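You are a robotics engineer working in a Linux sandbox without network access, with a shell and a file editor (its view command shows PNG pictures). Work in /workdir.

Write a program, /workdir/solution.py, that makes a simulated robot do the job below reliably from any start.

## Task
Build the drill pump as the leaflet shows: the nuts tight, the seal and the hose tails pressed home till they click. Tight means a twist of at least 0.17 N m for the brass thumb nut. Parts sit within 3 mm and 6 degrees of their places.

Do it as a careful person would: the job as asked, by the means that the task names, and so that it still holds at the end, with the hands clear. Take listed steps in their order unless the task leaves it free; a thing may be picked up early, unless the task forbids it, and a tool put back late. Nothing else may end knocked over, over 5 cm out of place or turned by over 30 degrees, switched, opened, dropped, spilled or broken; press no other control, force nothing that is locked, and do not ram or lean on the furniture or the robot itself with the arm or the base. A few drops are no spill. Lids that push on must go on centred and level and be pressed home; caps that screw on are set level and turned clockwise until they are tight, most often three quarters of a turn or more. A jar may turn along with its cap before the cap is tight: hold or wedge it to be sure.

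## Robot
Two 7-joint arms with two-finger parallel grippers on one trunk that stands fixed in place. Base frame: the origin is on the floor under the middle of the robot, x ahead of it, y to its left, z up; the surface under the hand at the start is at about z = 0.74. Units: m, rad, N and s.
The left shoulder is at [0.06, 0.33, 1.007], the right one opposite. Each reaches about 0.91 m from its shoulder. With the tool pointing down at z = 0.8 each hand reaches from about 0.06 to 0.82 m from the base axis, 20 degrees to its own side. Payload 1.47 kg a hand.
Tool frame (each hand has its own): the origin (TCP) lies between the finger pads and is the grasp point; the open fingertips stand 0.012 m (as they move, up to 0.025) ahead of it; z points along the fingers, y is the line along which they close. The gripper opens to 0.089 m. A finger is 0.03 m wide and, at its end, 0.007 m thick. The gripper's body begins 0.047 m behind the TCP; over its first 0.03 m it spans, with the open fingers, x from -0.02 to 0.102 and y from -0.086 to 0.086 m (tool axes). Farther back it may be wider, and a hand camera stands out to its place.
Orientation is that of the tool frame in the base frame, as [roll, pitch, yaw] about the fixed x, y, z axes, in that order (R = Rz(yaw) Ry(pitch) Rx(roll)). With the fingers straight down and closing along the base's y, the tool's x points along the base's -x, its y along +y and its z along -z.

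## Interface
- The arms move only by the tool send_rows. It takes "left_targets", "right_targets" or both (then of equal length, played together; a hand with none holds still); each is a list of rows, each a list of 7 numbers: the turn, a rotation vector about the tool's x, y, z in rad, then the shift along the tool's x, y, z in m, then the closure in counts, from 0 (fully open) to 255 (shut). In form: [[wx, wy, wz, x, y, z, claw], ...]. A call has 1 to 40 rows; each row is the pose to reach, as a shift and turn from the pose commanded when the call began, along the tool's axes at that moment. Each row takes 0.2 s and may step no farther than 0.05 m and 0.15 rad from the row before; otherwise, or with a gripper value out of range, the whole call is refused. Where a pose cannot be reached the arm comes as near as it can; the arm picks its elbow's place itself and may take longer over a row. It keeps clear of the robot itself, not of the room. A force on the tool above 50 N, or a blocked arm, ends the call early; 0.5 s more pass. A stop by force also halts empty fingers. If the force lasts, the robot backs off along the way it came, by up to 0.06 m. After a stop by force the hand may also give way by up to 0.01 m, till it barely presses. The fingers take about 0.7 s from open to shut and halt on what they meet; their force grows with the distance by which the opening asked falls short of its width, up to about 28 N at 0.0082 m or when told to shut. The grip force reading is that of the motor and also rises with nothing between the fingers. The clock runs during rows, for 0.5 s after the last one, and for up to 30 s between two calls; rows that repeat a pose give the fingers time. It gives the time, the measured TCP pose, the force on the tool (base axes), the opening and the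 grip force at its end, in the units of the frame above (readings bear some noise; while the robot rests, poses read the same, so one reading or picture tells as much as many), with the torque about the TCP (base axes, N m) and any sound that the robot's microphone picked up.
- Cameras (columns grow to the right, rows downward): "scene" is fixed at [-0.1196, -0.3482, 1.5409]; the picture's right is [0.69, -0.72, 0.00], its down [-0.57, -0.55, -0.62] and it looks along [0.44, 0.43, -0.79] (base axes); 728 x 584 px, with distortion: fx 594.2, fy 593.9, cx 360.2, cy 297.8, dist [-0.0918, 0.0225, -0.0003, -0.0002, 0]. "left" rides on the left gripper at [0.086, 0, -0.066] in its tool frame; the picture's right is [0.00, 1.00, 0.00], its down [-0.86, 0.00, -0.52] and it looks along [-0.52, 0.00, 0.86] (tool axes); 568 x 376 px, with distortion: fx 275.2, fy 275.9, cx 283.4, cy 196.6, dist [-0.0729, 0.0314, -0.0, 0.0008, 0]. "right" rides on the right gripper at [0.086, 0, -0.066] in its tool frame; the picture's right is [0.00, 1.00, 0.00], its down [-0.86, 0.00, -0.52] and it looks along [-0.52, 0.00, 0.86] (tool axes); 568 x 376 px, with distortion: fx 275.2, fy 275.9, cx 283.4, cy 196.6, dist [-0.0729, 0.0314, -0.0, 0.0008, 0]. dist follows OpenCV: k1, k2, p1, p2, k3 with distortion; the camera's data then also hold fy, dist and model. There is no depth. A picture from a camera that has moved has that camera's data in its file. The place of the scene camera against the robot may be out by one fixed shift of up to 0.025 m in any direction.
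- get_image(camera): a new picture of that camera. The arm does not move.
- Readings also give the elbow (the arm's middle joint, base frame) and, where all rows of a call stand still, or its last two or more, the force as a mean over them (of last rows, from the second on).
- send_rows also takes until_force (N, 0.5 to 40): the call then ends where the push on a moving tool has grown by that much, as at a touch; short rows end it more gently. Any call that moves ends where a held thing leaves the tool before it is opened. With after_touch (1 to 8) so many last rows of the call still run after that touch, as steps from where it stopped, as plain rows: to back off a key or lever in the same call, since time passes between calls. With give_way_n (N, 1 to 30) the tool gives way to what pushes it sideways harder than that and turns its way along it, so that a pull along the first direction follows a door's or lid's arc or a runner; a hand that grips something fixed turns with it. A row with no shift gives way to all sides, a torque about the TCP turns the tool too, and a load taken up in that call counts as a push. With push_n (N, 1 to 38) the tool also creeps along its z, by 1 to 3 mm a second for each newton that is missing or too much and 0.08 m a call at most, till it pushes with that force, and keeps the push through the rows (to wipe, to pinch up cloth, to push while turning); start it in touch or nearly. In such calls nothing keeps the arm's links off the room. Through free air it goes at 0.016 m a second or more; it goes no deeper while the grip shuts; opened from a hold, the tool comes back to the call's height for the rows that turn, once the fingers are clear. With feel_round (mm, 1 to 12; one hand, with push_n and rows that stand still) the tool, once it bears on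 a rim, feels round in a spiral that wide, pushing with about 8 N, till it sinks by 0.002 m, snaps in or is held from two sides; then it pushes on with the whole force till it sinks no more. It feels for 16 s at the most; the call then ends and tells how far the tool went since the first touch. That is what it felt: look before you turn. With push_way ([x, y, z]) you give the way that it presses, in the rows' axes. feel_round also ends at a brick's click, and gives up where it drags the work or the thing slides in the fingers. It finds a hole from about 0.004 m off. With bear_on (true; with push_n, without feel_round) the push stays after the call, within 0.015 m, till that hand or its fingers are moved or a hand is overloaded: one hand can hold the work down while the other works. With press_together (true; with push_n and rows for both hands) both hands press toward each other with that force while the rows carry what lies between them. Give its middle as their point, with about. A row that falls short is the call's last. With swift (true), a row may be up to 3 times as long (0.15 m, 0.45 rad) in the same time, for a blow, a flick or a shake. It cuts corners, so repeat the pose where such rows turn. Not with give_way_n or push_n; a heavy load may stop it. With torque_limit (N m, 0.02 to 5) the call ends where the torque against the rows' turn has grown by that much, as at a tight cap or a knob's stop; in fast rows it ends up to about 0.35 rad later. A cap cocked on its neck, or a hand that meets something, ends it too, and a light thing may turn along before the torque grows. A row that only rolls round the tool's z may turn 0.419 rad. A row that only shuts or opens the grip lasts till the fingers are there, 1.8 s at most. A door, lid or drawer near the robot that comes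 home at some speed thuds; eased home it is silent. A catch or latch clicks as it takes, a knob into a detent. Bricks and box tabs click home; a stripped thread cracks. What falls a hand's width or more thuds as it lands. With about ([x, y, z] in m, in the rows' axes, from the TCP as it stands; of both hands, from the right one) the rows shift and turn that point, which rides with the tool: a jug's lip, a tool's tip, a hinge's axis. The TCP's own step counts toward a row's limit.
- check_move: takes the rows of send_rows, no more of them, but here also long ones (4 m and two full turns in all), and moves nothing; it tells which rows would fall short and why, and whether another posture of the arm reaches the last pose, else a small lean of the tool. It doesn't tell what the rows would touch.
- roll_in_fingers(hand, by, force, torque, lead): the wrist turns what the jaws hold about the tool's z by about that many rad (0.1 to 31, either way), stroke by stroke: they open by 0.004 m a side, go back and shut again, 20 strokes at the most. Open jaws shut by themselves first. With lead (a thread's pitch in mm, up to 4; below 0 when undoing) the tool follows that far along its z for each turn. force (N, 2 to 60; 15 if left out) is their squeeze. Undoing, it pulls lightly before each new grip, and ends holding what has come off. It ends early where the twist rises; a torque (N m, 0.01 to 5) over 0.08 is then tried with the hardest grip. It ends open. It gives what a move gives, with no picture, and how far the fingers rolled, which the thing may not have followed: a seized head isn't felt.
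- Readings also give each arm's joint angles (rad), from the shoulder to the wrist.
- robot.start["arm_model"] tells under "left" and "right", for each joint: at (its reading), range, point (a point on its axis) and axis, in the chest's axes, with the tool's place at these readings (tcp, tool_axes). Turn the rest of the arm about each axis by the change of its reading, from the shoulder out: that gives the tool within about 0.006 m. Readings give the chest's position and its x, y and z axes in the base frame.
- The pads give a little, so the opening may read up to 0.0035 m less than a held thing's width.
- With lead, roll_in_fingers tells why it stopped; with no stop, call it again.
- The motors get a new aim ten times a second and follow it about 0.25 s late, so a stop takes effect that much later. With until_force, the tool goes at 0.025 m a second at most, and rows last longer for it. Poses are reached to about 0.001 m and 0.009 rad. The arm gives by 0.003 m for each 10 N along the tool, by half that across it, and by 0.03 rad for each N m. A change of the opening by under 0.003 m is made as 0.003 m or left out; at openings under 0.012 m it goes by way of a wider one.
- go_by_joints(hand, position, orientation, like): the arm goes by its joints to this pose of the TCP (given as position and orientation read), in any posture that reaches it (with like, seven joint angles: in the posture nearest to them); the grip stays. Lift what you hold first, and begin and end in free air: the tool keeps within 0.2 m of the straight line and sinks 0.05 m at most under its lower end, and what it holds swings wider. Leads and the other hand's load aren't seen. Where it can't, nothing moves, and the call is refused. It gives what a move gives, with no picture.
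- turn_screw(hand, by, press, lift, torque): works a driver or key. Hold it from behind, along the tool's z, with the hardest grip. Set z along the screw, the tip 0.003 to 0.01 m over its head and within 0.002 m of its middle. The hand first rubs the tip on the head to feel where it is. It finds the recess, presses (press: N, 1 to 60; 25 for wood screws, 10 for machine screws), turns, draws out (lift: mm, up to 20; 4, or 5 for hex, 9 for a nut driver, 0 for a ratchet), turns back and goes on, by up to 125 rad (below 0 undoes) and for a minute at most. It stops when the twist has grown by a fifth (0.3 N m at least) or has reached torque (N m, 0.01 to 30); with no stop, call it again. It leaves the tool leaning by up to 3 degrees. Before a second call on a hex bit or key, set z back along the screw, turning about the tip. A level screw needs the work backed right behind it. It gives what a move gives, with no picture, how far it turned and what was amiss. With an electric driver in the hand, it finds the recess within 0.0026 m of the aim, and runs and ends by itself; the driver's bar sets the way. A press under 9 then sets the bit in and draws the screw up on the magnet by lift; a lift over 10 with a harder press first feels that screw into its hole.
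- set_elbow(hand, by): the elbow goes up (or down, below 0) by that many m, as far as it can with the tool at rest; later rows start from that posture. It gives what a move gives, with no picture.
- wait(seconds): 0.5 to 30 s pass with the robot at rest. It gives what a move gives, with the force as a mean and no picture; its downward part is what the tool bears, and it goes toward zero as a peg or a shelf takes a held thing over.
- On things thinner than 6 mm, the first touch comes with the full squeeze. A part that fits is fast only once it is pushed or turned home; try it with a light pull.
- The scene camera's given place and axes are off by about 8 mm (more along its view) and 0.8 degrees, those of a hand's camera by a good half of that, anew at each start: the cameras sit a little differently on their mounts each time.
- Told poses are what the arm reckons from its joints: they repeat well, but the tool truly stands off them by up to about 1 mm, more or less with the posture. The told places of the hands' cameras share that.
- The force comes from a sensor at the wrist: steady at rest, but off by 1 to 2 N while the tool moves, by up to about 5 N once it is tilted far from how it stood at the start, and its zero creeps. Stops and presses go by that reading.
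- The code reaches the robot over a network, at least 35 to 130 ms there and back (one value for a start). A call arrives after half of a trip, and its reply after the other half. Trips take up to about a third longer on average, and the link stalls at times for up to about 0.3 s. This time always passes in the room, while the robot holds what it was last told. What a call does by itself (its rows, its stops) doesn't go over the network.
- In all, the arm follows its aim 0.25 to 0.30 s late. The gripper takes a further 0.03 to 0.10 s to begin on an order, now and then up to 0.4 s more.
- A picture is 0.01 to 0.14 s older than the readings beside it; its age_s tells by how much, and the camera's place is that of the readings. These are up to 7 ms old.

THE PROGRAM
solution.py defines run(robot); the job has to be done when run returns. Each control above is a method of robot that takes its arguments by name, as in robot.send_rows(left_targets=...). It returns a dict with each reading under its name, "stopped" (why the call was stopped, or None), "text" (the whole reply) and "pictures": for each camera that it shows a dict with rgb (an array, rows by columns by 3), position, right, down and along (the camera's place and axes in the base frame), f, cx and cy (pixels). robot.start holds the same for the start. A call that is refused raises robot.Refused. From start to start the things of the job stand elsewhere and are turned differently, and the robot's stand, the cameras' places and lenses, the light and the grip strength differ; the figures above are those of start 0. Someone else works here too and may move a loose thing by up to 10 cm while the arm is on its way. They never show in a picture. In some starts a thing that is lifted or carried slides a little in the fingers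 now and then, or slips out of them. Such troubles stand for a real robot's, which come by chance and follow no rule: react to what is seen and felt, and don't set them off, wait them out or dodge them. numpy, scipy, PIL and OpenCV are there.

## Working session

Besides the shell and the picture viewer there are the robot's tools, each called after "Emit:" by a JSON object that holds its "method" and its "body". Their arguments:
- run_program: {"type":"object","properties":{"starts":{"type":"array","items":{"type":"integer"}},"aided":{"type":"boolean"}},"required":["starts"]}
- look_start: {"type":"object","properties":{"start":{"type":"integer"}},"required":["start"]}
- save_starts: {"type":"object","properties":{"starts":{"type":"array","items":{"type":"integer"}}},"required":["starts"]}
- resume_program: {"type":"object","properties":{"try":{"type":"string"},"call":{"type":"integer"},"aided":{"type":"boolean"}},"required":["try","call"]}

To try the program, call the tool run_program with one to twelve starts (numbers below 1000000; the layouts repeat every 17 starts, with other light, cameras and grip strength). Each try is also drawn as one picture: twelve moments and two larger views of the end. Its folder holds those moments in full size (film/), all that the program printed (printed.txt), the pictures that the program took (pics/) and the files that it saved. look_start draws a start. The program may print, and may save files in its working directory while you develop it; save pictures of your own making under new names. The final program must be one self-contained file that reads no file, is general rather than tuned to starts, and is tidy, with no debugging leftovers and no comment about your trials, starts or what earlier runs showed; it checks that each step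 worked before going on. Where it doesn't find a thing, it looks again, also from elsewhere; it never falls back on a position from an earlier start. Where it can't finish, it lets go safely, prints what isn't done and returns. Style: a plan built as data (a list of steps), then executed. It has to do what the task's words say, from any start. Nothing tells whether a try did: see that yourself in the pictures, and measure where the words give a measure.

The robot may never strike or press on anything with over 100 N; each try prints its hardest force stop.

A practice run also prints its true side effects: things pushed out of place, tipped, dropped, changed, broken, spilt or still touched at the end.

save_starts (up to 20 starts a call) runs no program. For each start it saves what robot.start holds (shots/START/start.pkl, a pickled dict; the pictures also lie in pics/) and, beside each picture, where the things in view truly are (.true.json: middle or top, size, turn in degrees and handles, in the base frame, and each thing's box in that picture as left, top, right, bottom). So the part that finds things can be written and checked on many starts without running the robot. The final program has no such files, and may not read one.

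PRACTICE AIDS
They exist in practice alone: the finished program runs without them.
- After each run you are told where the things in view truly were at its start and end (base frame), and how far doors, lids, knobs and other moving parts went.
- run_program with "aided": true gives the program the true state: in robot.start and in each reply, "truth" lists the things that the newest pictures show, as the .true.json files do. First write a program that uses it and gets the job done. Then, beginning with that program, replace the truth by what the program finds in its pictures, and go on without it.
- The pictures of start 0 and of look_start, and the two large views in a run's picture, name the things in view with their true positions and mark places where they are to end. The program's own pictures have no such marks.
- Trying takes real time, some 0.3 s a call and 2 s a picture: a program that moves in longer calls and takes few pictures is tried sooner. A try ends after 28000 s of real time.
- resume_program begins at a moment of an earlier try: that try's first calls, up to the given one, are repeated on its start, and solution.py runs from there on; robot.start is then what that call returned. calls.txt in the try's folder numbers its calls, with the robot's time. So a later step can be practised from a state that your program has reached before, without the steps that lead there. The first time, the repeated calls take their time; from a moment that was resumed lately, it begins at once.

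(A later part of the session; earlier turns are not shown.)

Emit:
{"method": "run_program", "body": {"starts": [59,60,61,62,63,64,65,66,67,68], "aided": true}}

```text
start 59: the program ran to its end; ended at 1467 s after 547 calls; force stops 0; side effects: none; picture: runs/034_start59/film.png
truly, at the start (base frame, m): pump rotor middle [0.336, -0.012, 0.791], turned 114.0 degrees; pump vane middle [0.39, 0.27, 0.764], turned 0.0 degrees; pump vane middle [0.39, 0.225, 0.764], turned 0.0 degrees; pump vane middle [0.39, 0.18, 0.764], turned 0.0 degrees; pump vane middle [0.39, 0.135, 0.764], turned 0.0 degrees; pump gasket middle [0.577, -0.185, 0.763], turned -90.0 degrees; pump cover middle [0.588, 0.263, 0.763], turned 33.0 degrees; brass thumb nut middle [0.635, 0.0, 0.761], turned -8.0 degrees; brass thumb nut middle [0.428, -0.238, 0.761], turned 20.0 degrees; brass thumb nut middle [0.34, -0.229, 0.761], turned -151.0 degrees; shaft seal middle [0.627, 0.084, 0.758], turned -20.0 degrees; hose tail middle [0.369, 0.051, 0.765], turned -91.0 degrees; hose tail middle [0.703, -0.188, 0.752], turned 133.0 degrees; earplug box middle [0.475, -0.365, 0.791], turned -98.0 degrees; pump body middle [0.526, 0.02, 0.784], turned -90.0 degrees; pump parts board middle [0.49, 0.02, 0.753], turned -90.0 degrees
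truly, at the end (base frame, m): pump rotor middle [0.524, 0.02, 0.798], turned -90.0 degrees; pump vane middle [0.39, 0.27, 0.764], turned 0.0 degrees; pump vane middle [0.39, 0.225, 0.764], turned 0.0 degrees; pump vane middle [0.39, 0.18, 0.764], turned 0.0 degrees; pump vane middle [0.39, 0.135, 0.764], turned 0.0 degrees; pump gasket middle [0.532, 0.02, 0.794], turned -90.0 degrees; pump cover middle [0.531, 0.02, 0.806], turned -90.0 degrees; brass thumb nut middle [0.57, 0.02, 0.811], turned -61.0 degrees; brass thumb nut middle [0.5, -0.02, 0.811], turned -75.0 degrees; brass thumb nut middle [0.501, 0.06, 0.811], turned 115.0 degrees; shaft seal middle [0.524, 0.02, 0.816], turned -131.0 degrees; hose tail middle [0.524, 0.096, 0.806], turned 4.0 degrees; hose tail middle [0.523, -0.056, 0.806], turned 58.0 degrees
lay the gasket on: dropped on purpose
set the cover on: dropped on purpose
set nut 1 on its stud: dropped on purpose
set nut 3 on its stud: dropped on purpose
set the seal on the shaft: dropped on purpose
set hose tail 1 into its port: dropped on purpose
set hose tail 2 into its port: dropped on purpose
The pump is built.
real 1816

start 60: the program ran to its end; ended at 1838 s after 724 calls; force stops 0; side effects: none; picture: runs/034_start60/film.png
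truly, at the start (base frame, m): pump rotor middle [0.345, 0.131, 0.791], turned 165.0 degrees; pump vane middle [0.29, 0.17, 0.764], turned 0.0 degrees; pump vane middle [0.29, 0.125, 0.764], turned 0.0 degrees; pump vane middle [0.29, 0.08, 0.764], turned 0.0 degrees; pump vane middle [0.29, 0.035, 0.764], turned 0.0 degrees; pump gasket middle [0.477, -0.285, 0.763], turned -90.0 degrees; pump cover middle [0.499, 0.113, 0.763], turned 78.0 degrees; brass thumb nut middle [0.21, -0.254, 0.751], turned 95.0 degrees; brass thumb nut middle [0.52, -0.074, 0.761], turned 4.0 degrees; brass thumb nut middle [0.526, -0.181, 0.761], turned 51.0 degrees; shaft seal middle [0.284, -0.034, 0.758], turned -137.0 degrees; hose tail middle [0.3, -0.141, 0.765], turned -72.0 degrees; hose tail middle [0.292, -0.255, 0.765], turned -23.0 degrees; pump body middle [0.426, -0.08, 0.784], turned -90.0 degrees; blue work t-shirt middle [0.449, 0.357, 0.79], its own corners (two of the hem, then the upper outer ends) [[0.406, 0.258, 0.746], [0.424, 0.29, 0.745], [0.489, 0.26, 0.774], [0.474, 0.26, 0.748]], the middle of its top edge [0.47, 0.416, 0.822], 12% lying open; pump parts board middle [0.39, -0.08, 0.753], turned -90.0 degrees
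truly, at the end (base frame, m): pump rotor middle [0.421, -0.074, 0.798], turned -82.0 degrees; pump vane middle [0.29, 0.17, 0.764], turned 0.0 degrees; pump vane middle [0.29, 0.125, 0.764], turned 0.0 degrees; pump vane middle [0.29, 0.08, 0.764], turned 0.0 degrees; pump vane middle [0.29, 0.035, 0.764], turned 0.0 degrees; pump gasket middle [0.418, -0.081, 0.794], turned 158.0 degrees; pump cover middle [0.429, -0.073, 0.806], turned -82.0 degrees; brass thumb nut middle [0.404, -0.116, 0.811], turned 45.0 degrees; brass thumb nut middle [0.467, -0.067, 0.811], turned -124.0 degrees; brass thumb nut middle [0.393, -0.037, 0.811], turned 173.0 degrees; shaft seal middle [0.422, -0.074, 0.816], turned -36.0 degrees; hose tail middle [0.432, -0.149, 0.806], turned 178.0 degrees; hose tail middle [0.411, 0.002, 0.806], turned -39.0 degrees; folded blue work t-shirt middle [0.404, -0.549, 0.769], turned -89.0 degrees; folded blue work t-shirt middle [0.421, -0.544, 0.749], turned -91.0 degrees
lay the gasket on: dropped on purpose
set the cover on: dropped on purpose
set nut 1 on its stud: dropped on purpose
set nut 3 on its stud: dropped on purpose
set the seal on the shaft: dropped on purpose
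set hose tail 1 into its port: dropped on purpose
set hose tail 1 into its port: the right arm did not get through: stopped in row 19 (right hand): the held thing left the tool; the commanded pose is now the measured one
set hose tail 2 into its port: dropped on purpose
The pump is built.
real 2254

start 61: the program ran to its end; ended at 1585 s after 610 calls; force stops 0; side effects: none; picture: runs/034_start61/film.png
truly, at the start (base frame, m): pump rotor middle [0.315, -0.066, 0.791], turned -96.0 degrees; pump vane middle [0.34, 0.22, 0.764], turned 0.0 degrees; pump vane middle [0.34, 0.175, 0.764], turned 0.0 degrees; pump vane middle [0.34, 0.13, 0.764], turned 0.0 degrees; pump vane middle [0.34, 0.085, 0.764], turned 0.0 degrees; pump gasket middle [0.527, -0.235, 0.763], turned -90.0 degrees; pump cover middle [0.598, 0.203, 0.763], turned 12.0 degrees; brass thumb nut middle [0.597, 0.051, 0.761], turned -153.0 degrees; brass thumb nut middle [0.259, -0.259, 0.751], turned 89.0 degrees; brass thumb nut middle [0.351, -0.222, 0.761], turned -118.0 degrees; shaft seal middle [0.276, 0.065, 0.758], turned -177.0 degrees; hose tail middle [0.341, 0.011, 0.764], turned -9.0 degrees; hose tail middle [0.6, -0.106, 0.764], turned -111.0 degrees; blue work t-shirt middle [0.499, 0.406, 0.79], its own corners (two of the hem, then the upper outer ends) [[0.456, 0.308, 0.746], [0.475, 0.34, 0.745], [0.539, 0.31, 0.774], [0.524, 0.31, 0.748]], the middle of its top edge [0.52, 0.465, 0.822], 12% lying open; pump body middle [0.476, -0.03, 0.784], turned -90.0 degrees; pump parts board middle [0.44, -0.03, 0.753], turned -90.0 degrees
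truly, at the end (base frame, m): pump rotor middle [0.476, -0.03, 0.798], turned -90.0 degrees; pump vane middle [0.34, 0.22, 0.764], turned 0.0 degrees; pump vane middle [0.34, 0.175, 0.764], turned 0.0 degrees; pump vane middle [0.34, 0.13, 0.764], turned 0.0 degrees; pump vane middle [0.34, 0.085, 0.764], turned 0.0 degrees; pump gasket middle [0.472, -0.024, 0.794], turned 30.0 degrees; pump cover middle [0.483, -0.03, 0.806], turned -90.0 degrees; brass thumb nut middle [0.522, -0.029, 0.811], turned 108.0 degrees; brass thumb nut middle [0.453, -0.07, 0.811], turned 44.0 degrees; brass thumb nut middle [0.453, 0.01, 0.811], turned -96.0 degrees; shaft seal middle [0.476, -0.03, 0.816], turned 82.0 degrees; hose tail middle [0.475, 0.046, 0.806], turned 19.0 degrees; hose tail middle [0.476, -0.106, 0.806], turned 133.0 degrees
lay the gasket on: dropped on purpose
set the cover on: dropped on purpose
set nut 1 on its stud: dropped on purpose
set nut 3 on its stud: dropped on purpose
set nut 3 on its stud: the thumb nut is not down in its seat
set the seal on the shaft: dropped on purpose
set hose tail 1 into its port: dropped on purpose
set hose tail 2 into its port: dropped on purpose
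The pump is built.
real 1983

start 62: the program ran to its end; ended at 1461 s after 576 calls; force stops 0; side effects: none; picture: runs/034_start62/film.png
truly, at the start (base frame, m): pump rotor middle [0.525, 0.17, 0.796], turned -90.0 degrees; pump vane middle [0.44, 0.27, 0.764], turned 0.0 degrees; pump vane middle [0.44, 0.225, 0.764], turned 0.0 degrees; pump vane middle [0.44, 0.18, 0.764], turned 0.0 degrees; pump vane middle [0.44, 0.135, 0.764], turned 0.0 degrees; pump gasket middle [0.627, -0.185, 0.763], turned -90.0 degrees; pump cover middle [0.665, 0.229, 0.763], turned 158.0 degrees; brass thumb nut middle [0.413, -0.025, 0.761], turned -21.0 degrees; brass thumb nut middle [0.521, -0.241, 0.761], turned 175.0 degrees; brass thumb nut middle [0.449, -0.198, 0.761], turned 37.0 degrees; shaft seal middle [0.367, 0.223, 0.755], turned -121.0 degrees; hose tail middle [0.432, 0.044, 0.764], turned 98.0 degrees; hose tail middle [0.349, -0.186, 0.752], turned 177.0 degrees; blue work t-shirt middle [0.599, 0.457, 0.79], its own corners (two of the hem, then the upper outer ends) [[0.556, 0.358, 0.746], [0.574, 0.39, 0.745], [0.639, 0.36, 0.774], [0.624, 0.36, 0.748]], the middle of its top edge [0.62, 0.516, 0.822], 12% lying open; grey laundry tub middle [0.605, 0.46, 0.782], turned -90.0 degrees; earplug box middle [0.525, -0.365, 0.791], turned -98.0 degrees
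truly, at the end (base frame, m): pump rotor middle [0.574, 0.02, 0.798], turned -91.0 degrees; pump vane middle [0.44, 0.27, 0.764], turned 0.0 degrees; pump vane middle [0.44, 0.225, 0.764], turned 0.0 degrees; pump vane middle [0.44, 0.18, 0.764], turned 0.0 degrees; pump vane middle [0.44, 0.135, 0.764], turned 0.0 degrees; pump cover middle [0.571, 0.014, 0.806], turned 150.0 degrees; brass thumb nut middle [0.621, 0.02, 0.811], turned 171.0 degrees; brass thumb nut middle [0.552, 0.06, 0.811], turned 87.0 degrees; brass thumb nut middle [0.439, -0.217, 0.761], turned 77.0 degrees; shaft seal middle [0.366, 0.223, 0.754], turned -122.0 degrees; hose tail middle [0.439, 0.035, 0.765], turned 9.0 degrees; hose tail middle [0.114, -0.156, 0.058], turned 117.0 degrees
lay the gasket on: dropped on purpose
set the cover on: dropped on purpose
set nut 1 on its stud: dropped on purpose
set nut 3 on its stud: the thumb nut is hemmed in
set nut 3 on its stud: the thumb nut is hemmed in
set nut 3 on its stud: the thumb nut is hemmed in
set nut 3 on its stud: the thumb nut is hemmed in
set nut 3 on its stud: the thumb nut is hemmed in
set nut 3 on its stud: the thumb nut is hemmed in
set nut 3 on its stud: the thumb nut is hemmed in
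set nut 3 on its stud: dropped on purpose
set nut 3 on its stud: the thumb nut is hemmed in
set nut 3 on its stud: the thumb nut is hemmed in
Not done: set nut 3 on its stud; tighten nut 3; set the seal on the shaft; press the seal home; set hose tail 1 into its port; press hose tail 1 home; set hose tail 2 into its port; press hose tail 2 home; take the hands away.
real 1782

start 63: the program ran to its end; ended at 1459 s after 572 calls; force stops 0; side effects: none; picture: runs/034_start63/film.png
truly, at the start (base frame, m): pump rotor middle [0.471, 0.209, 0.791], turned 71.0 degrees; pump vane middle [0.39, 0.22, 0.764], turned 0.0 degrees; pump vane middle [0.39, 0.175, 0.764], turned 0.0 degrees; pump vane middle [0.39, 0.13, 0.764], turned 0.0 degrees; pump vane middle [0.39, 0.085, 0.764], turned 0.0 degrees; pump gasket middle [0.577, -0.235, 0.763], turned -90.0 degrees; pump cover middle [0.654, 0.187, 0.764], turned 110.0 degrees; brass thumb nut middle [0.362, -0.085, 0.761], turned -45.0 degrees; brass thumb nut middle [0.328, -0.194, 0.761], turned -122.0 degrees; brass thumb nut middle [0.387, -0.147, 0.761], turned 178.0 degrees; shaft seal middle [0.411, 0.043, 0.758], turned -5.0 degrees; hose tail middle [0.395, -0.23, 0.764], turned -154.0 degrees; hose tail middle [0.308, -0.298, 0.754], turned -149.0 degrees; pump body middle [0.526, -0.03, 0.784], turned -90.0 degrees; pump parts board middle [0.49, -0.03, 0.753], turned -90.0 degrees; blue work t-shirt middle [0.549, 0.406, 0.79], its own corners (two of the hem, then the upper outer ends) [[0.506, 0.308, 0.746], [0.525, 0.34, 0.745], [0.589, 0.31, 0.774], [0.574, 0.31, 0.748]], the middle of its top edge [0.57, 0.465, 0.822], 12% lying open
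truly, at the end (base frame, m): pump rotor middle [0.525, -0.03, 0.798], turned 0.0 degrees; pump vane middle [0.39, 0.22, 0.764], turned 0.0 degrees; pump vane middle [0.39, 0.175, 0.764], turned 0.0 degrees; pump vane middle [0.39, 0.13, 0.764], turned 0.0 degrees; pump vane middle [0.39, 0.085, 0.764], turned 0.0 degrees; pump cover middle [0.521, -0.024, 0.806], turned 30.0 degrees; brass thumb nut middle [0.614, -0.079, 0.761], turned -6.0 degrees; brass thumb nut middle [0.571, -0.03, 0.811], turned -9.0 degrees; brass thumb nut middle [0.502, 0.01, 0.811], turned -136.0 degrees; shaft seal middle [0.411, 0.043, 0.758], turned -5.0 degrees; hose tail middle [0.395, -0.23, 0.764], turned -154.0 degrees; hose tail middle [0.306, -0.298, 0.753], turned -148.0 degrees
lay the gasket on: dropped on purpose
set the cover on: dropped on purpose
set nut 1 on its stud: dropped on purpose
set nut 3 on its stud: the thumb nut is hemmed in
set nut 3 on its stud: the thumb nut is hemmed in
set nut 3 on its stud: the thumb nut is hemmed in
set nut 3 on its stud: the thumb nut is hemmed in
set nut 3 on its stud: the thumb nut is hemmed in
set nut 3 on its stud: the thumb nut is hemmed in
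set nut 3 on its stud: the thumb nut is hemmed in
set nut 3 on its stud: the thumb nut is hemmed in
set nut 3 on its stud: the thumb nut is hemmed in
set nut 3 on its stud: the thumb nut is hemmed in
Not done: set nut 3 on its stud; tighten nut 3; set the seal on the shaft; press the seal home; set hose tail 1 into its port; press hose tail 1 home; set hose tail 2 into its port; press hose tail 2 home; take the hands away.
real 1612

start 64: the program ran to its end; ended at 1612 s after 650 calls; force stops 0; side effects: none; picture: runs/034_start64/film.png
truly, at the start (base frame, m): pump rotor middle [0.544, 0.237, 0.791], turned 136.0 degrees; pump vane middle [0.39, 0.32, 0.764], turned 0.0 degrees; pump vane middle [0.39, 0.275, 0.764], turned 0.0 degrees; pump vane middle [0.39, 0.23, 0.764], turned 0.0 degrees; pump vane middle [0.39, 0.185, 0.764], turned 0.0 degrees; pump gasket middle [0.577, -0.135, 0.763], turned -90.0 degrees; pump cover middle [0.658, 0.179, 0.763], turned 171.0 degrees; brass thumb nut middle [0.365, 0.121, 0.761], turned 143.0 degrees; brass thumb nut middle [0.396, -0.063, 0.761], turned 5.0 degrees; brass thumb nut middle [0.416, 0.035, 0.761], turned -60.0 degrees; shaft seal middle [0.328, 0.272, 0.758], turned 93.0 degrees; hose tail middle [0.358, 0.073, 0.764], turned 43.0 degrees; hose tail middle [0.491, -0.13, 0.764], turned 53.0 degrees; earplug box middle [0.475, -0.315, 0.791], turned -98.0 degrees; chalk reel middle [0.595, -0.316, 0.794], turned -78.0 degrees; pump body middle [0.526, 0.07, 0.784], turned -90.0 degrees
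truly, at the end (base frame, m): pump rotor middle [0.531, 0.075, 0.798], turned 178.0 degrees; pump vane middle [0.39, 0.32, 0.764], turned 0.0 degrees; pump vane middle [0.39, 0.275, 0.764], turned 0.0 degrees; pump vane middle [0.39, 0.23, 0.764], turned 0.0 degrees; pump vane middle [0.39, 0.185, 0.764], turned 0.0 degrees; pump gasket middle [0.528, 0.068, 0.794], turned 150.0 degrees; pump cover middle [0.528, 0.08, 0.806], turned 30.0 degrees; brass thumb nut middle [0.577, 0.075, 0.811], turned 104.0 degrees; brass thumb nut middle [0.508, 0.035, 0.811], turned -85.0 degrees; brass thumb nut middle [0.509, 0.115, 0.811], turned -25.0 degrees; shaft seal middle [0.531, 0.074, 0.816], turned 71.0 degrees; hose tail middle [0.531, -0.001, 0.806], turned 7.0 degrees; hose tail middle [0.532, 0.151, 0.806], turned 176.0 degrees
lay the gasket on: dropped on purpose
set the cover on: dropped on purpose
set nut 1 on its stud: dropped on purpose
set nut 3 on its stud: dropped on purpose
tighten nut 3: the nut does not get tight
set the seal on the shaft: dropped on purpose
set hose tail 1 into its port: dropped on purpose
set hose tail 2 into its port: dropped on purpose
The pump is built.
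real 1995

start 65: the program ran to its end; ended at 1839 s after 786 calls; force stops 0; side effects: none; picture: runs/034_start65/film.png
truly, at the start (base frame, m): pump rotor middle [0.425, 0.22, 0.796], turned -90.0 degrees; pump vane middle [0.34, 0.32, 0.764], turned 0.0 degrees; pump vane middle [0.34, 0.275, 0.764], turned 0.0 degrees; pump vane middle [0.34, 0.23, 0.764], turned 0.0 degrees; pump vane middle [0.34, 0.185, 0.764], turned 0.0 degrees; pump gasket middle [0.527, -0.135, 0.763], turned -90.0 degrees; pump cover middle [0.572, 0.32, 0.763], turned -169.0 degrees; brass thumb nut middle [0.279, -0.029, 0.761], turned 3.0 degrees; brass thumb nut middle [0.289, 0.067, 0.761], turned -161.0 degrees; brass thumb nut middle [0.352, 0.04, 0.761], turned 118.0 degrees; shaft seal middle [0.28, 0.232, 0.758], turned -165.0 degrees; hose tail middle [0.313, -0.174, 0.764], turned 146.0 degrees; hose tail middle [0.579, 0.073, 0.764], turned 113.0 degrees; pump body middle [0.476, 0.07, 0.784], turned -90.0 degrees; blue work t-shirt middle [0.499, 0.507, 0.79], its own corners (two of the hem, then the upper outer ends) [[0.456, 0.408, 0.746], [0.474, 0.44, 0.745], [0.539, 0.41, 0.774], [0.524, 0.41, 0.748]], the middle of its top edge [0.52, 0.566, 0.822], 12% lying open; pump parts board middle [0.44, 0.07, 0.753], turned -90.0 degrees
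truly, at the end (base frame, m): pump rotor middle [0.472, 0.067, 0.798], turned 8.0 degrees; pump vane middle [0.34, 0.32, 0.764], turned 0.0 degrees; pump vane middle [0.34, 0.275, 0.764], turned 0.0 degrees; pump vane middle [0.34, 0.23, 0.764], turned 0.0 degrees; pump vane middle [0.34, 0.185, 0.764], turned 0.0 degrees; pump gasket middle [0.479, 0.067, 0.794], turned -87.0 degrees; pump cover middle [0.469, 0.061, 0.806], turned 154.0 degrees; brass thumb nut middle [0.451, 0.026, 0.811], turned -6.0 degrees; brass thumb nut middle [0.447, 0.106, 0.811], turned -164.0 degrees; brass thumb nut middle [0.518, 0.07, 0.811], turned 83.0 degrees; shaft seal middle [0.472, 0.067, 0.816], turned -80.0 degrees; hose tail middle [0.476, -0.009, 0.806], turned -147.0 degrees; hose tail middle [0.468, 0.143, 0.806], turned 33.0 degrees
lay the gasket on: dropped on purpose
lay the gasket on: the left arm did not get through: stopped in row 5 (left hand): the held thing left the tool; the commanded pose is now the measured one
set the cover on: dropped on purpose
set nut 1 on its stud: dropped on purpose
tighten nut 1: the thumb nut is not down in its seat
set nut 3 on its stud: dropped on purpose
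set the seal on the shaft: dropped on purpose
set hose tail 1 into its port: the right arm did not get through: stopped in row 8 (right hand): the held thing left the tool; the commanded pose is now the measured one
set hose tail 1 into its port: the left arm did not get through: stopped in row 7 (left hand): the held thing left the tool; the commanded pose is now the measured one
set hose tail 1 into its port: the right arm did not get through: stopped in row 3 (right hand): the held thing left the tool; the commanded pose is now the measured one
set hose tail 2 into its port: dropped on purpose
The pump is built.
real 2225

start 66: the program ran to its end; ended at 1475 s after 563 calls; force stops 0; side effects: none; picture: runs/034_start66/film.png
truly, at the start (base frame, m): pump rotor middle [0.581, -0.131, 0.782], turned 13.0 degrees; pump vane middle [0.29, 0.22, 0.764], turned 0.0 degrees; pump vane middle [0.29, 0.175, 0.764], turned 0.0 degrees; pump vane middle [0.29, 0.13, 0.764], turned 0.0 degrees; pump vane middle [0.29, 0.085, 0.764], turned 0.0 degrees; pump gasket middle [0.477, -0.235, 0.763], turned -90.0 degrees; pump cover middle [0.506, 0.145, 0.763], turned 76.0 degrees; brass thumb nut middle [0.255, -0.051, 0.761], turned 151.0 degrees; brass thumb nut middle [0.53, 0.006, 0.761], turned 7.0 degrees; brass thumb nut middle [0.228, -0.18, 0.761], turned -63.0 degrees; shaft seal middle [0.387, 0.245, 0.758], turned 100.0 degrees; hose tail middle [0.528, -0.043, 0.764], turned 35.0 degrees; hose tail middle [0.316, -0.029, 0.764], turned 65.0 degrees; pump body middle [0.426, -0.03, 0.784], turned -90.0 degrees; pump parts board middle [0.39, -0.03, 0.753], turned -90.0 degrees; blue work t-shirt middle [0.449, 0.406, 0.79],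 its own corners (two of the hem, then the upper outer ends) [[0.406, 0.308, 0.746], [0.425, 0.34, 0.745], [0.489, 0.31, 0.774], [0.474, 0.31, 0.748]], the middle of its top edge [0.47, 0.465, 0.822], 12% lying open
truly, at the end (base frame, m): pump rotor middle [0.424, -0.03, 0.798], turned 178.0 degrees; pump vane middle [0.29, 0.22, 0.764], turned 0.0 degrees; pump vane middle [0.29, 0.175, 0.764], turned 0.0 degrees; pump vane middle [0.29, 0.13, 0.764], turned 0.0 degrees; pump vane middle [0.29, 0.085, 0.764], turned 0.0 degrees; pump gasket middle [0.431, -0.03, 0.794], turned -89.0 degrees; pump cover middle [0.421, -0.036, 0.806], turned 152.0 degrees; brass thumb nut middle [0.402, -0.071, 0.811], turned 106.0 degrees; brass thumb nut middle [0.47, -0.029, 0.811], turned -80.0 degrees; brass thumb nut middle [0.4, 0.009, 0.811], turned -103.0 degrees; shaft seal middle [0.424, -0.03, 0.816], turned 19.0 degrees; hose tail middle [0.426, -0.106, 0.806], turned 30.0 degrees; hose tail middle [0.422, 0.046, 0.806], turned 121.0 degrees
lay the gasket on: dropped on purpose
set the cover on: dropped on purpose
set nut 1 on its stud: dropped on purpose
set nut 3 on its stud: dropped on purpose
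set the seal on the shaft: dropped on purpose
set hose tail 1 into its port: dropped on purpose
set hose tail 2 into its port: dropped on purpose
The pump is built.
real 1939

start 67: the program ran to its end; ended at 1612 s after 619 calls; force stops 0; side effects: none; picture: runs/034_start67/film.png
truly, at the start (base frame, m): pump rotor middle [0.431, 0.023, 0.791], turned -152.0 degrees; pump vane middle [0.44, 0.22, 0.764], turned 0.0 degrees; pump vane middle [0.44, 0.175, 0.764], turned 0.0 degrees; pump vane middle [0.44, 0.13, 0.764], turned 0.0 degrees; pump vane middle [0.44, 0.085, 0.764], turned 0.0 degrees; pump gasket middle [0.627, -0.235, 0.763], turned -90.0 degrees; pump cover middle [0.656, 0.178, 0.763], turned -136.0 degrees; brass thumb nut middle [0.694, -0.08, 0.761], turned -40.0 degrees; brass thumb nut middle [0.444, -0.053, 0.761], turned 85.0 degrees; brass thumb nut middle [0.381, -0.048, 0.761], turned 14.0 degrees; shaft seal middle [0.684, 0.062, 0.758], turned 117.0 degrees; hose tail middle [0.481, -0.16, 0.764], turned 47.0 degrees; hose tail middle [0.68, 0.001, 0.764], turned -28.0 degrees; blue work t-shirt middle [0.599, 0.407, 0.79], its own corners (two of the hem, then the upper outer ends) [[0.556, 0.308, 0.746], [0.574, 0.34, 0.745], [0.639, 0.31, 0.774], [0.624, 0.31, 0.748]], the middle of its top edge [0.62, 0.466, 0.822], 12% lying open; grey laundry tub middle [0.605, 0.41, 0.782], turned -90.0 degrees; pump body middle [0.576, -0.03, 0.784], turned -90.0 degrees
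truly, at the end (base frame, m): pump rotor middle [0.572, -0.037, 0.798], turned 1.0 degrees; pump vane middle [0.44, 0.22, 0.764], turned 0.0 degrees; pump vane middle [0.44, 0.175, 0.764], turned 0.0 degrees; pump vane middle [0.44, 0.13, 0.764], turned 0.0 degrees; pump vane middle [0.44, 0.085, 0.764], turned 0.0 degrees; pump gasket middle [0.579, -0.037, 0.794], turned -87.0 degrees; pump cover middle [0.569, -0.044, 0.806], turned 153.0 degrees; brass thumb nut middle [0.551, -0.078, 0.811], turned -145.0 degrees; brass thumb nut middle [0.618, -0.035, 0.811], turned 82.0 degrees; brass thumb nut middle [0.547, 0.001, 0.811], turned 102.0 degrees; shaft seal middle [0.573, -0.037, 0.816], turned -146.0 degrees; hose tail middle [0.576, -0.113, 0.806], turned -105.0 degrees; hose tail middle [0.569, 0.038, 0.806], turned 17.0 degrees
lay the gasket on: the right arm did not get through: stopped in row 7 (right hand): the held thing left the tool; the commanded pose is now the measured one
set the cover on: dropped on purpose
set nut 1 on its stud: dropped on purpose
set nut 3 on its stud: dropped on purpose
set the seal on the shaft: dropped on purpose
set hose tail 1 into its port: dropped on purpose
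set hose tail 2 into its port: dropped on purpose
The pump is built.
real 2060

start 68: the program ran to its end; ended at 1659 s after 652 calls; force stops 0; side effects: none; picture: runs/034_start68/film.png
truly, at the start (base frame, m): pump rotor middle [0.277, -0.025, 0.791], turned 117.0 degrees; pump vane middle [0.29, 0.27, 0.764], turned 0.0 degrees; pump vane middle [0.29, 0.225, 0.764], turned 0.0 degrees; pump vane middle [0.29, 0.18, 0.764], turned 0.0 degrees; pump vane middle [0.29, 0.135, 0.764], turned 0.0 degrees; pump gasket middle [0.477, -0.185, 0.763], turned -90.0 degrees; pump cover middle [0.542, 0.209, 0.763], turned 65.0 degrees; brass thumb nut middle [0.54, -0.031, 0.761], turned 85.0 degrees; brass thumb nut middle [0.581, 0.014, 0.751], turned 97.0 degrees; brass thumb nut middle [0.209, -0.246, 0.751], turned 98.0 degrees; shaft seal middle [0.554, 0.09, 0.758], turned 69.0 degrees; hose tail middle [0.541, -0.075, 0.764], turned 17.0 degrees; hose tail middle [0.298, -0.172, 0.764], turned -110.0 degrees; chalk reel middle [0.495, -0.366, 0.794], turned -78.0 degrees; earplug box middle [0.375, -0.365, 0.791], turned -98.0 degrees; folded blue work t-shirt middle [0.404, -0.449, 0.769], turned -89.0 degrees
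truly, at the end (base frame, m): pump rotor middle [0.424, 0.021, 0.798], turned 90.0 degrees; pump vane middle [0.29, 0.27, 0.764], turned 0.0 degrees; pump vane middle [0.29, 0.225, 0.764], turned 0.0 degrees; pump vane middle [0.29, 0.18, 0.764], turned 0.0 degrees; pump vane middle [0.29, 0.135, 0.764], turned 0.0 degrees; pump gasket middle [0.43, 0.022, 0.794], turned -90.0 degrees; pump cover middle [0.431, 0.021, 0.806], turned -90.0 degrees; brass thumb nut middle [0.469, 0.021, 0.811], turned -179.0 degrees; brass thumb nut middle [0.4, 0.061, 0.811], turned -39.0 degrees; brass thumb nut middle [0.4, -0.019, 0.811], turned -9.0 degrees; shaft seal middle [0.424, 0.021, 0.816], turned -153.0 degrees; hose tail middle [0.423, 0.097, 0.806], turned 122.0 degrees; hose tail middle [0.423, -0.055, 0.806], turned 76.0 degrees
lay the gasket on: dropped on purpose
set the cover on: dropped on purpose
set nut 1 on its stud: the right arm did not get through: stopped in row 7 (right hand): the held thing left the tool; the commanded pose is now the measured one
set nut 3 on its stud: dropped on purpose
set the seal on the shaft: dropped on purpose
set hose tail 1 into its port: dropped on purpose
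set hose tail 2 into its port: dropped on purpose
The pump is built.
real 2074
```

```bash
cd /workdir; wc -l src/*; cat src/70_job.py
```

```text
   89 src/00_head.py
  226 src/10_shapes.py
  257 src/20_vision.py
  165 src/30_arm.py
  100 src/40_parts.py
  290 src/50_scene.py
  217 src/60_planner.py
  425 src/70_job.py
 1769 total
# ---------------------------------------------------------------- the job

Step = namedtuple("Step", "words action kind seat", defaults=[None] * 2)        # seat: in the body's frame

BOARD_LEVEL, HIGH = 752.0, 1020.0
HOVER = 55.0                        # over a grip, for a picture
TIGHT = 0.25                        # N m

# Views, as the spot looked at (y towards the arm's own side), the distance, and the tool's yaw and lean.
OVERVIEWS = [(460, 0, 430, 180, -31), (400, 120, 400, 180, -20), (400, -120, 400, 180, -20)]
SURVEY = [(0, 0, 280, 180, 0), (-35, 120, 310, 270, -8), (-35, 140, 300, 90, -31), (0, 0, 280, 90, 0),
          (-35, 60, 300, 15, -5)]


class Job:
    """The two arms at work, one at a time; the other waits at its side."""

    def __init__(self, robot):
        self.arms = [Arm(robot, hand) for hand in ("left", "right")]
        self.scene = Scene(self.arms)
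        self.arm = self.arms[1]
        self.move = None                # the move of the part in the fingers
        self.shunned = []               # arms and tool poses that did not work, with the price of another try

    # ------------------------------------------------------------ getting about

    def points(self):
        """Points of the hand and its load, in the tool's frame."""
        width = round(self.arm.width)
        load = [placed(inv(self.move.grip), skin(self.move.part.shape.solids, 8))] if self.move else []
        return np.vstack([*gripper_points(width, width), *load])

    def shun(self, pose, price=4):
        self.shunned.append((self.arm, pose, price))

    def way(self, start, goal, height):
        """Rows to a height over a goal, from where the arm has to be able to go on down to it."""
        rows = way_across(self.arm, self.scene.relief(), start, shift(z=height) @ goal, self.points())
        if rows is None or not self.arm.reaches([start, *rows, goal]):
            self.shun(goal, 12)
            self.shun(start, 6)
            raise NoWay(f"the {self.arm.hand} arm has no way to its goal")
        return rows

    def swing(self, pose):
        """Goes by the joints to a pose high up, if need be upright first."""
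        self.arm.rise(BOARD_LEVEL + 165)
        try:
            self.arm.swing_to(pose)
        except Trouble:
            self.arm.swing_to(shift(*pose[:3, 3]) @ pointing(heading(pose)))
            self.arm.go(pose)

    def over_board(self, yaw):
        return shift(*self.scene.board.pose[:2, 3] + (0, 60 * self.arm.side), HIGH) @ pointing(yaw)

    def park(self, step=None):
        if self.scene.board and self.arm.pose[2, 3] < BOARD_LEVEL + 165:
            self.arm.travel(self.way(self.arm.pose, self.over_board(heading(self.arm.pose)), 0))
        self.swing(shift(120, 760 * self.arm.side, HIGH) @ pointing(-90 * self.arm.side))

    def take_over(self, arm):
        if arm is not self.arm:
            self.park()
            self.arm = arm

    def approach(self, arm, pose, opening, height=HOVER):
        """Brings a hand over a pose, its fingers set to an opening."""
        is_parked = arm is not self.arm
        self.take_over(arm)
        if is_parked:
            self.swing(self.over_board(heading(pose)))
        arm.set_opening(opening)
        arm.travel(self.way(arm.pose, pose, height))

    # ------------------------------------------------------------ looking

    def views_about(self, arm, spot, wanted):
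        """Pictures with the fingers wide open; a view that the arm cannot get to is left out."""
        self.take_over(arm)
        arm.rise(BOARD_LEVEL + 165)
        arm.set_opening(WIDEST)
        views = []
        for x, y, distance, yaw, lean in wanted:
            with suppress(Trouble):
                self.swing(viewing(np.add(spot, (x, y * arm.side, 0)), distance, yaw * arm.side, lean))
                views.append(arm.look())
        return views

    def survey(self, spot):
        arms = sorted(self.arms, key=lambda arm: arm is not self.arm)
        views = [view for arm in arms for view in self.views_about(arm, spot, SURVEY)]
        if len({view.arm for view in views}) < 2:
            raise Trouble("an arm cannot get over the board")
        return views

    def get_bearings(self, step):
        scene = self.scene
        for overview in OVERVIEWS:
            views = self.views_about(self.arms[0], (0, 0, BOARD_LEVEL), [overview])
            pose = scene.find_body(views, BOARD_LEVEL) if views else None
            if pose is not None:
                scene.set_up(pose)
                views += self.survey(pose[:3, 3])
                if scene.calibrate(views):
                    scene.find_pump(views)
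                    scene.take_stock(views, 12)
                    return
        scene.board = None
        raise Trouble("the pump body is not in sight")

    def look_again(self, step, attempt):
        """Surveys the board anew, each time from somewhat elsewhere."""
        scene = self.scene
        views = self.survey(scene.board.pose[:3, 3] + (35, 0, 0) + (*polar(min(70, 35 * attempt), 135 * attempt), 0))
        scene.find_pump(views)
        if step.kind is VANE_KIND:
            scene.fit_rotor(scene.showing(views, scene.body) or views)
        if step.kind:
            scene.check_seat(step.kind, self.seat_of(step), views)
        scene.take_stock(views, 12 + 6 * attempt)

    def seat_of(self, step):
        return self.scene.body.pose @ turn(Z, self.scene.rotor_turn * (step.kind is VANE_KIND)) @ step.seat

    def find_seat(self, step, view, held):
        """Fits the pump to a picture from near by; gives the step's seat."""
        if not self.scene.confirm(self.scene.body, [view], held):
            raise Trouble("the pump body is not where it was")
        if step.kind is VANE_KIND:
            self.scene.fit_rotor([view], held)
        return self.seat_of(step)

    def check_grip(self, view):
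        """Notes if the held part has clearly slid or turned between the pads."""
        part, tool = self.move.part, self.arm.pose
        part.pose = tool @ inv(self.move.grip)
        pads = (0, 0, fingertips(self.arm.width) - 6)
        across = unit(np.cross(tool[:3, 1], part.middle - view.pose[:3, 3]))

        def best(pitches, slides, doubt):
            poses = [tool @ about(pads, turn(Y, pitch)) @ inv(self.move.grip) for pitch in pitches]
            return search(part.kind, [view], [], poses, np.outer(slides, across),
                          np.r_[doubt, 0.5, doubt, np.radians([0.5, 3.5, 0.5])], tool[:3, :3])

        near, far = best([0], [0], 1), best(range(-36, 37, 4), range(-12, 13), 3)
        pose, part.merit = far if far[1] > max(0.4, near[1] + 0.1) else near
        change = norm(placed(pose, part.shape.core) - placed(part.pose, part.shape.core), axis=1).max()
        if part.merit > 0.3 and part.kind is not VANE_KIND and change > 1.7:
            self.move, part.pose = self.move._replace(grip=inv(pose) @ tool), pose

    def check_hold(self):
        if abs(self.arm.width - self.move.hold.width) > 2.5:
            raise Trouble(f"the {self.move.part.kind.name} has slipped")

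    # ------------------------------------------------------------ handling

    def planner(self, part):
        return Planner(self.scene, part, self.arm, self.shunned)

    def see_tilt(self, move):
        """Looks at a part from the side, since a picture from over its grip does not tell how it slopes."""
        pose = self.planner(move.part).side_view(move)
        if pose is not None:
            with suppress(NoWay):
                self.approach(move.arm, pose, move.hold.opening, 0)
                self.scene.look_closely(move.part, self.arm.look(), doubt_tilt=True)

    def line_up(self, move):
        """Brings the fingers over a part; tells whether the move, seen from there, can go on as planned."""
        part, planned = move.part, move.part.pose @ move.grip

        def is_as_planned():
            pose = part.pose @ move.grip
            return norm(pose[:3, 3] - planned[:3, 3]) < 8 and norm(rotation_vector(inv(pose) @ planned)) < 0.15

        if part.pose[2, 2] < 0.999:
            self.see_tilt(move)
        if not is_as_planned():
            return False
        try:
            self.approach(move.arm, part.pose @ move.grip, move.hold.opening)
            view = self.arm.look()
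            self.scene.fit_board(view)
            if not self.scene.look_closely(part, view):
                self.scene.loose.remove(part)
                raise Trouble(f"the {part.kind.name} is not where it was")
            self.way(part.pose @ move.grip, move.goal @ move.grip, 20)
        except NoWay:
            return False
        return is_as_planned()

    def pick(self, move):
        """Grips the part under the fingers and lifts it."""
        arm, part, hold, pose = move.arm, move.part, move.hold, move.part.pose @ move.grip
        ends, _ = gripper_points(round(hold.width), round(hold.opening))
        pose = shift(z=np.clip(self.scene.relief(but=part).lack(pose, ends, 0) + 1, 0, 2)) @ pose
        arm.go_over(pose)
        if arm.feel(shift(z=3) @ pose, 5):
            arm.feel(shift(z=-hold.dip) @ pose, 3, stride=1.5)
        if arm.pose[2, 3] - pose[2, 3] > 1.5:
            self.shun(pose)
            raise Trouble(f"the fingers met something beside the {part.kind.name}")
        arm.set_opening(0)
        if abs(arm.width - hold.width) > 2.5:
            self.shun(pose)
            raise Trouble(f"the fingers did not get the {part.kind.name}")
        self.shun(pose, 2)          # should the part be left behind, another grip comes first
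        self.scene.loose.remove(part)
        self.move = move._replace(grip=inv(part.pose) @ arm.pose)
        arm.travel(arm.rows(arm.pose, shift(z=30) @ arm.pose, stride=8))

    def push_free(self, push):
        arm = push.arm
        self.approach(arm, push.start, 0)
        self.shun(push.start)
        arm.go_over(push.start)
        if push.is_on_top:
            arm.feel(shift(z=-3) @ push.start, 4)
            arm.follow([arm.pose] * 2 + arm.rows(arm.pose, shift(*push.way) @ arm.pose, stride=3), push_n=5)
        elif arm.feel(push.start, 4):
            arm.feel(shift(*push.way) @ arm.pose, 8)

    def carry(self):
        """Takes the held part to a place over its goal."""
        self.arm.travel(self.way(self.arm.pose, self.move.goal @ self.move.grip, 20))
        self.check_hold()

    def let_go(self):
        """Opens the fingers and draws them up; gives the part, at its last known pose."""
        part, arm = self.move.part, self.arm
        part.pose = arm.pose @ inv(self.move.grip)
        arm.set_opening(self.move.hold.opening)
        self.move = None
        arm.rise(arm.pose[2, 3] + HOVER)
        return part

    def lay_down(self):
        self.carry()
        self.check_grip(self.arm.look())
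        pose = self.move.goal @ self.move.grip
        self.arm.go_over(pose)
        self.arm.feel(shift(z=-3) @ pose, 3, stride=2.5)
        part = self.let_go()
        part.pose = shift(z=self.scene.relief().lack(part.pose, part.shape.corners, 0).clip(-12, 0)) @ part.pose
        self.scene.loose.append(part)

    def height_over(self, seat):
        self.check_hold()
        return (self.arm.pose @ inv(self.move.grip))[2, 3] - seat[2, 3]

    def insert(self, step):
        """Lowers the held part into its seat, until it can be left to sink."""
        arm, kind = self.arm, step.kind
        caught = kind.release + 0.4 * (kind.entry - kind.release)
        self.carry()
        hover = arm.pose
        for attempt in range(3):
            view = arm.look()
            self.check_grip(view)
            if attempt and self.move.part.merit < 0.2 and kind is not VANE_KIND:
                break
            seat = kind.nearest_alike(self.find_seat(step, view, [self.move.part]), self.move.goal)
            arm.go_over(seat @ self.move.grip)
            arm.feel(shift(z=kind.release) @ seat @ self.move.grip, 4, stride=2.5)
            if self.height_over(seat) > caught:
                arm.bear_down()
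            if self.height_over(seat) > caught:
                arm.bear_down(feel_round=3)
                self.check_grip(arm.look())
            if self.height_over(seat) < caught + 0.5:
                return
            arm.rise(hover[2, 3])
        self.shun(self.move.goal @ self.move.grip)
        raise Trouble(f"the {kind.name} does not go in")

    def straighten_rotor(self):
        """Turns the rotor square to the body, by the vane that is held in its slot."""
        angle, axis = self.scene.rotor_turn, self.scene.body.pose[:3, 3]
        if abs(angle) > 2.5:
            self.arm.follow([about(axis, turn(Z, -share * angle)) @ self.arm.pose
                             for share in np.linspace(0, 1, 2 + int(abs(angle) / 3))], until_force=8)

    def see_seated(self, step):
        """Takes a picture of the step's seat and gives the part in it."""
        view = self.arm.look()
        held = [Part(step.kind, self.seat_of(step))]
        part = self.scene.check_seat(step.kind, self.find_seat(step, view, held), [view])
        if part is None:
            raise Trouble(f"the {step.kind.name} is not down in its seat")
        return part

    def choose_move(self, step):
        """The best move of a part for the step, or of one that is in its way; a part that is hemmed in is pushed."""
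        scene, kind = self.scene, step.kind
        planners = [self.planner(part) for part in scene.loose if part.kind is kind]
        if not planners:
            raise Trouble(f"no loose {kind.name} is in sight")
        move = next_move(planners, self.seat_of(step))
        if np.isinf(move.cost):
            neighbours = {other for planner in planners for other in scene.neighbours(planner.part)}
            move = min([move] + [self.planner(other).move_aside() for other in neighbours], key=cost_of)
        if np.isinf(move.cost):
            push = min((planner.push() for planner in planners), key=cost_of)
            if np.isfinite(push.cost):
                self.push_free(push)
            raise Trouble(f"the {kind.name} is hemmed in")
        return move

    def put_in(self, step):
        """Takes a part to its seat, by way of other places where it has to be gripped anew."""
        scene, kind = self.scene, step.kind
        for _ in range(12):
            if scene.fitted_at(kind, self.seat_of(step)):
                return
            move = self.choose_move(step)
            if not self.line_up(move):
                continue
            self.pick(move)
            if move.is_final:
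                self.insert(step)
                if kind is VANE_KIND:
                    self.straighten_rotor()
                self.let_go()
                self.see_seated(step)
            else:
                self.lay_down()
        raise Trouble(f"the {kind.name} cannot be brought to its seat")

    def stand_over(self, step, height, narrow, wide):
        """Brings the fingers over the part in the step's seat; gives their pose at a height on it."""
        self.put_in(step)
        part = self.scene.fitted_at(step.kind, self.seat_of(step))
        arm, stance = self.planner(part).stance(height, narrow, wide)
        self.approach(arm, part.pose @ stance, wide)
        pose = self.see_seated(step).pose @ stance
        arm.go_over(pose)
        return pose

    def tighten(self, step):
        pose, arm = self.stand_over(step, 6, 24, 32), self.arm
        if not arm.feel(pose, 5):
            raise Trouble("the fingers met something beside the nut")
        is_tight = any(arm.roll(TIGHT) for _ in range(5))
        arm.rise(pose[2, 3] + HOVER)
        if not is_tight:
            raise Trouble("the nut does not get tight")
        if self.see_seated(step).pose[2, 3] > self.seat_of(step)[2, 3] - THREAD + 2:
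            raise Trouble("the nut is not down on the cover")

    def press(self, step):
        """Presses a part home with the fingertips, until it clicks."""
        opening = 17 if step.kind is SEAL_KIND else 0
        pose, arm = self.stand_over(step, step.kind.shape.corners[:, 2].max(), opening, opening), self.arm
        clicks = arm.clicks
        arm.feel(shift(z=2) @ pose, 5)
        for force in (26, 36):
            if arm.clicks == clicks:
                arm.feel(shift(z=-20) @ pose, force, stride=1)
        arm.rise(pose[2, 3] + HOVER)
        if arm.clicks == clicks:
            raise Trouble(f"the {step.kind.name} does not click")

    # ------------------------------------------------------------ steps

    def free_hand(self):
        """Puts down what is still held, and lifts the open fingers clear."""
        arm = self.arm
        if self.move and arm.width > 2:
            self.move = Planner(self.scene, self.move.part, arm, []).way_down(self.move)
            with suppress(Trouble):
                self.lay_down()
        if self.move and arm.width > 2:
            arm.feel(shift(z=min(0, self.scene.relief().lack(arm.pose, self.points(), 0))) @ arm.pose, 3)
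        if self.move:
            self.let_go()
        elif arm.opening == 0 and arm.width > 2:
            arm.set_opening(arm.width + 8)
        arm.rise(BOARD_LEVEL + 165)

    def do(self, step):
        """Tries a step, with a new look round after each mishap; tells whether it got done."""
        self.shunned = []
        for attempt in range(10):
            try:
                if attempt and self.scene.board:
                    self.look_again(step, attempt - 1)
                step.action(self, step)
                return True
            except Trouble as trouble:
                print(f"{step.words}: {trouble}")
                with suppress(Trouble):
                    self.free_hand()
        return False


def make_plan():
    def put(words, kind, seat):
        return Step(words, Job.put_in, kind, seat)

    plan = [Step("find the pump body and the parts", Job.get_bearings),
            put("set the rotor into the body", ROTOR_KIND, ROTOR_SEAT)]
    plan += [put(f"slide vane {k + 1} into its slot", VANE_KIND, turn(Z, 90 * k) @ shift(radius, 0, 16))
             for k, radius in enumerate((19.1, 19.8, 19.8, 19.8))]
    plan += [put("lay the gasket on", GASKET_KIND, shift(z=40)), put("set the cover on", COVER_KIND, shift(z=43))]
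    for k, stud in enumerate(STUDS):
        nut = put(f"set nut {k + 1} on its stud", NUT_KIND, shift(*stud, 56))
        plan += [nut, nut._replace(words=f"tighten nut {k + 1}", action=Job.tighten)]
    seal = put("set the seal on the shaft", SEAL_KIND, shift(z=59))
    plan += [seal, seal._replace(words="press the seal home", action=Job.press)]
    for k, port in enumerate(PORTS):
        tail = put(f"set hose tail {k + 1} into its port", TAIL_KIND, shift(*port, 30))
        plan += [tail, tail._replace(words=f"press hose tail {k + 1} home", action=Job.press)]
    return plan + [Step("take the hands away", Job.park)]


def run(robot):
    job, plan = Job(robot), make_plan()
    for number, step in enumerate(plan):
        if not job.do(step):
            with suppress(Trouble):
                job.park()
            print("Not done: " + "; ".join(step.words for step in plan[number:]) + ".")
            return
    print("The pump is built.")
```

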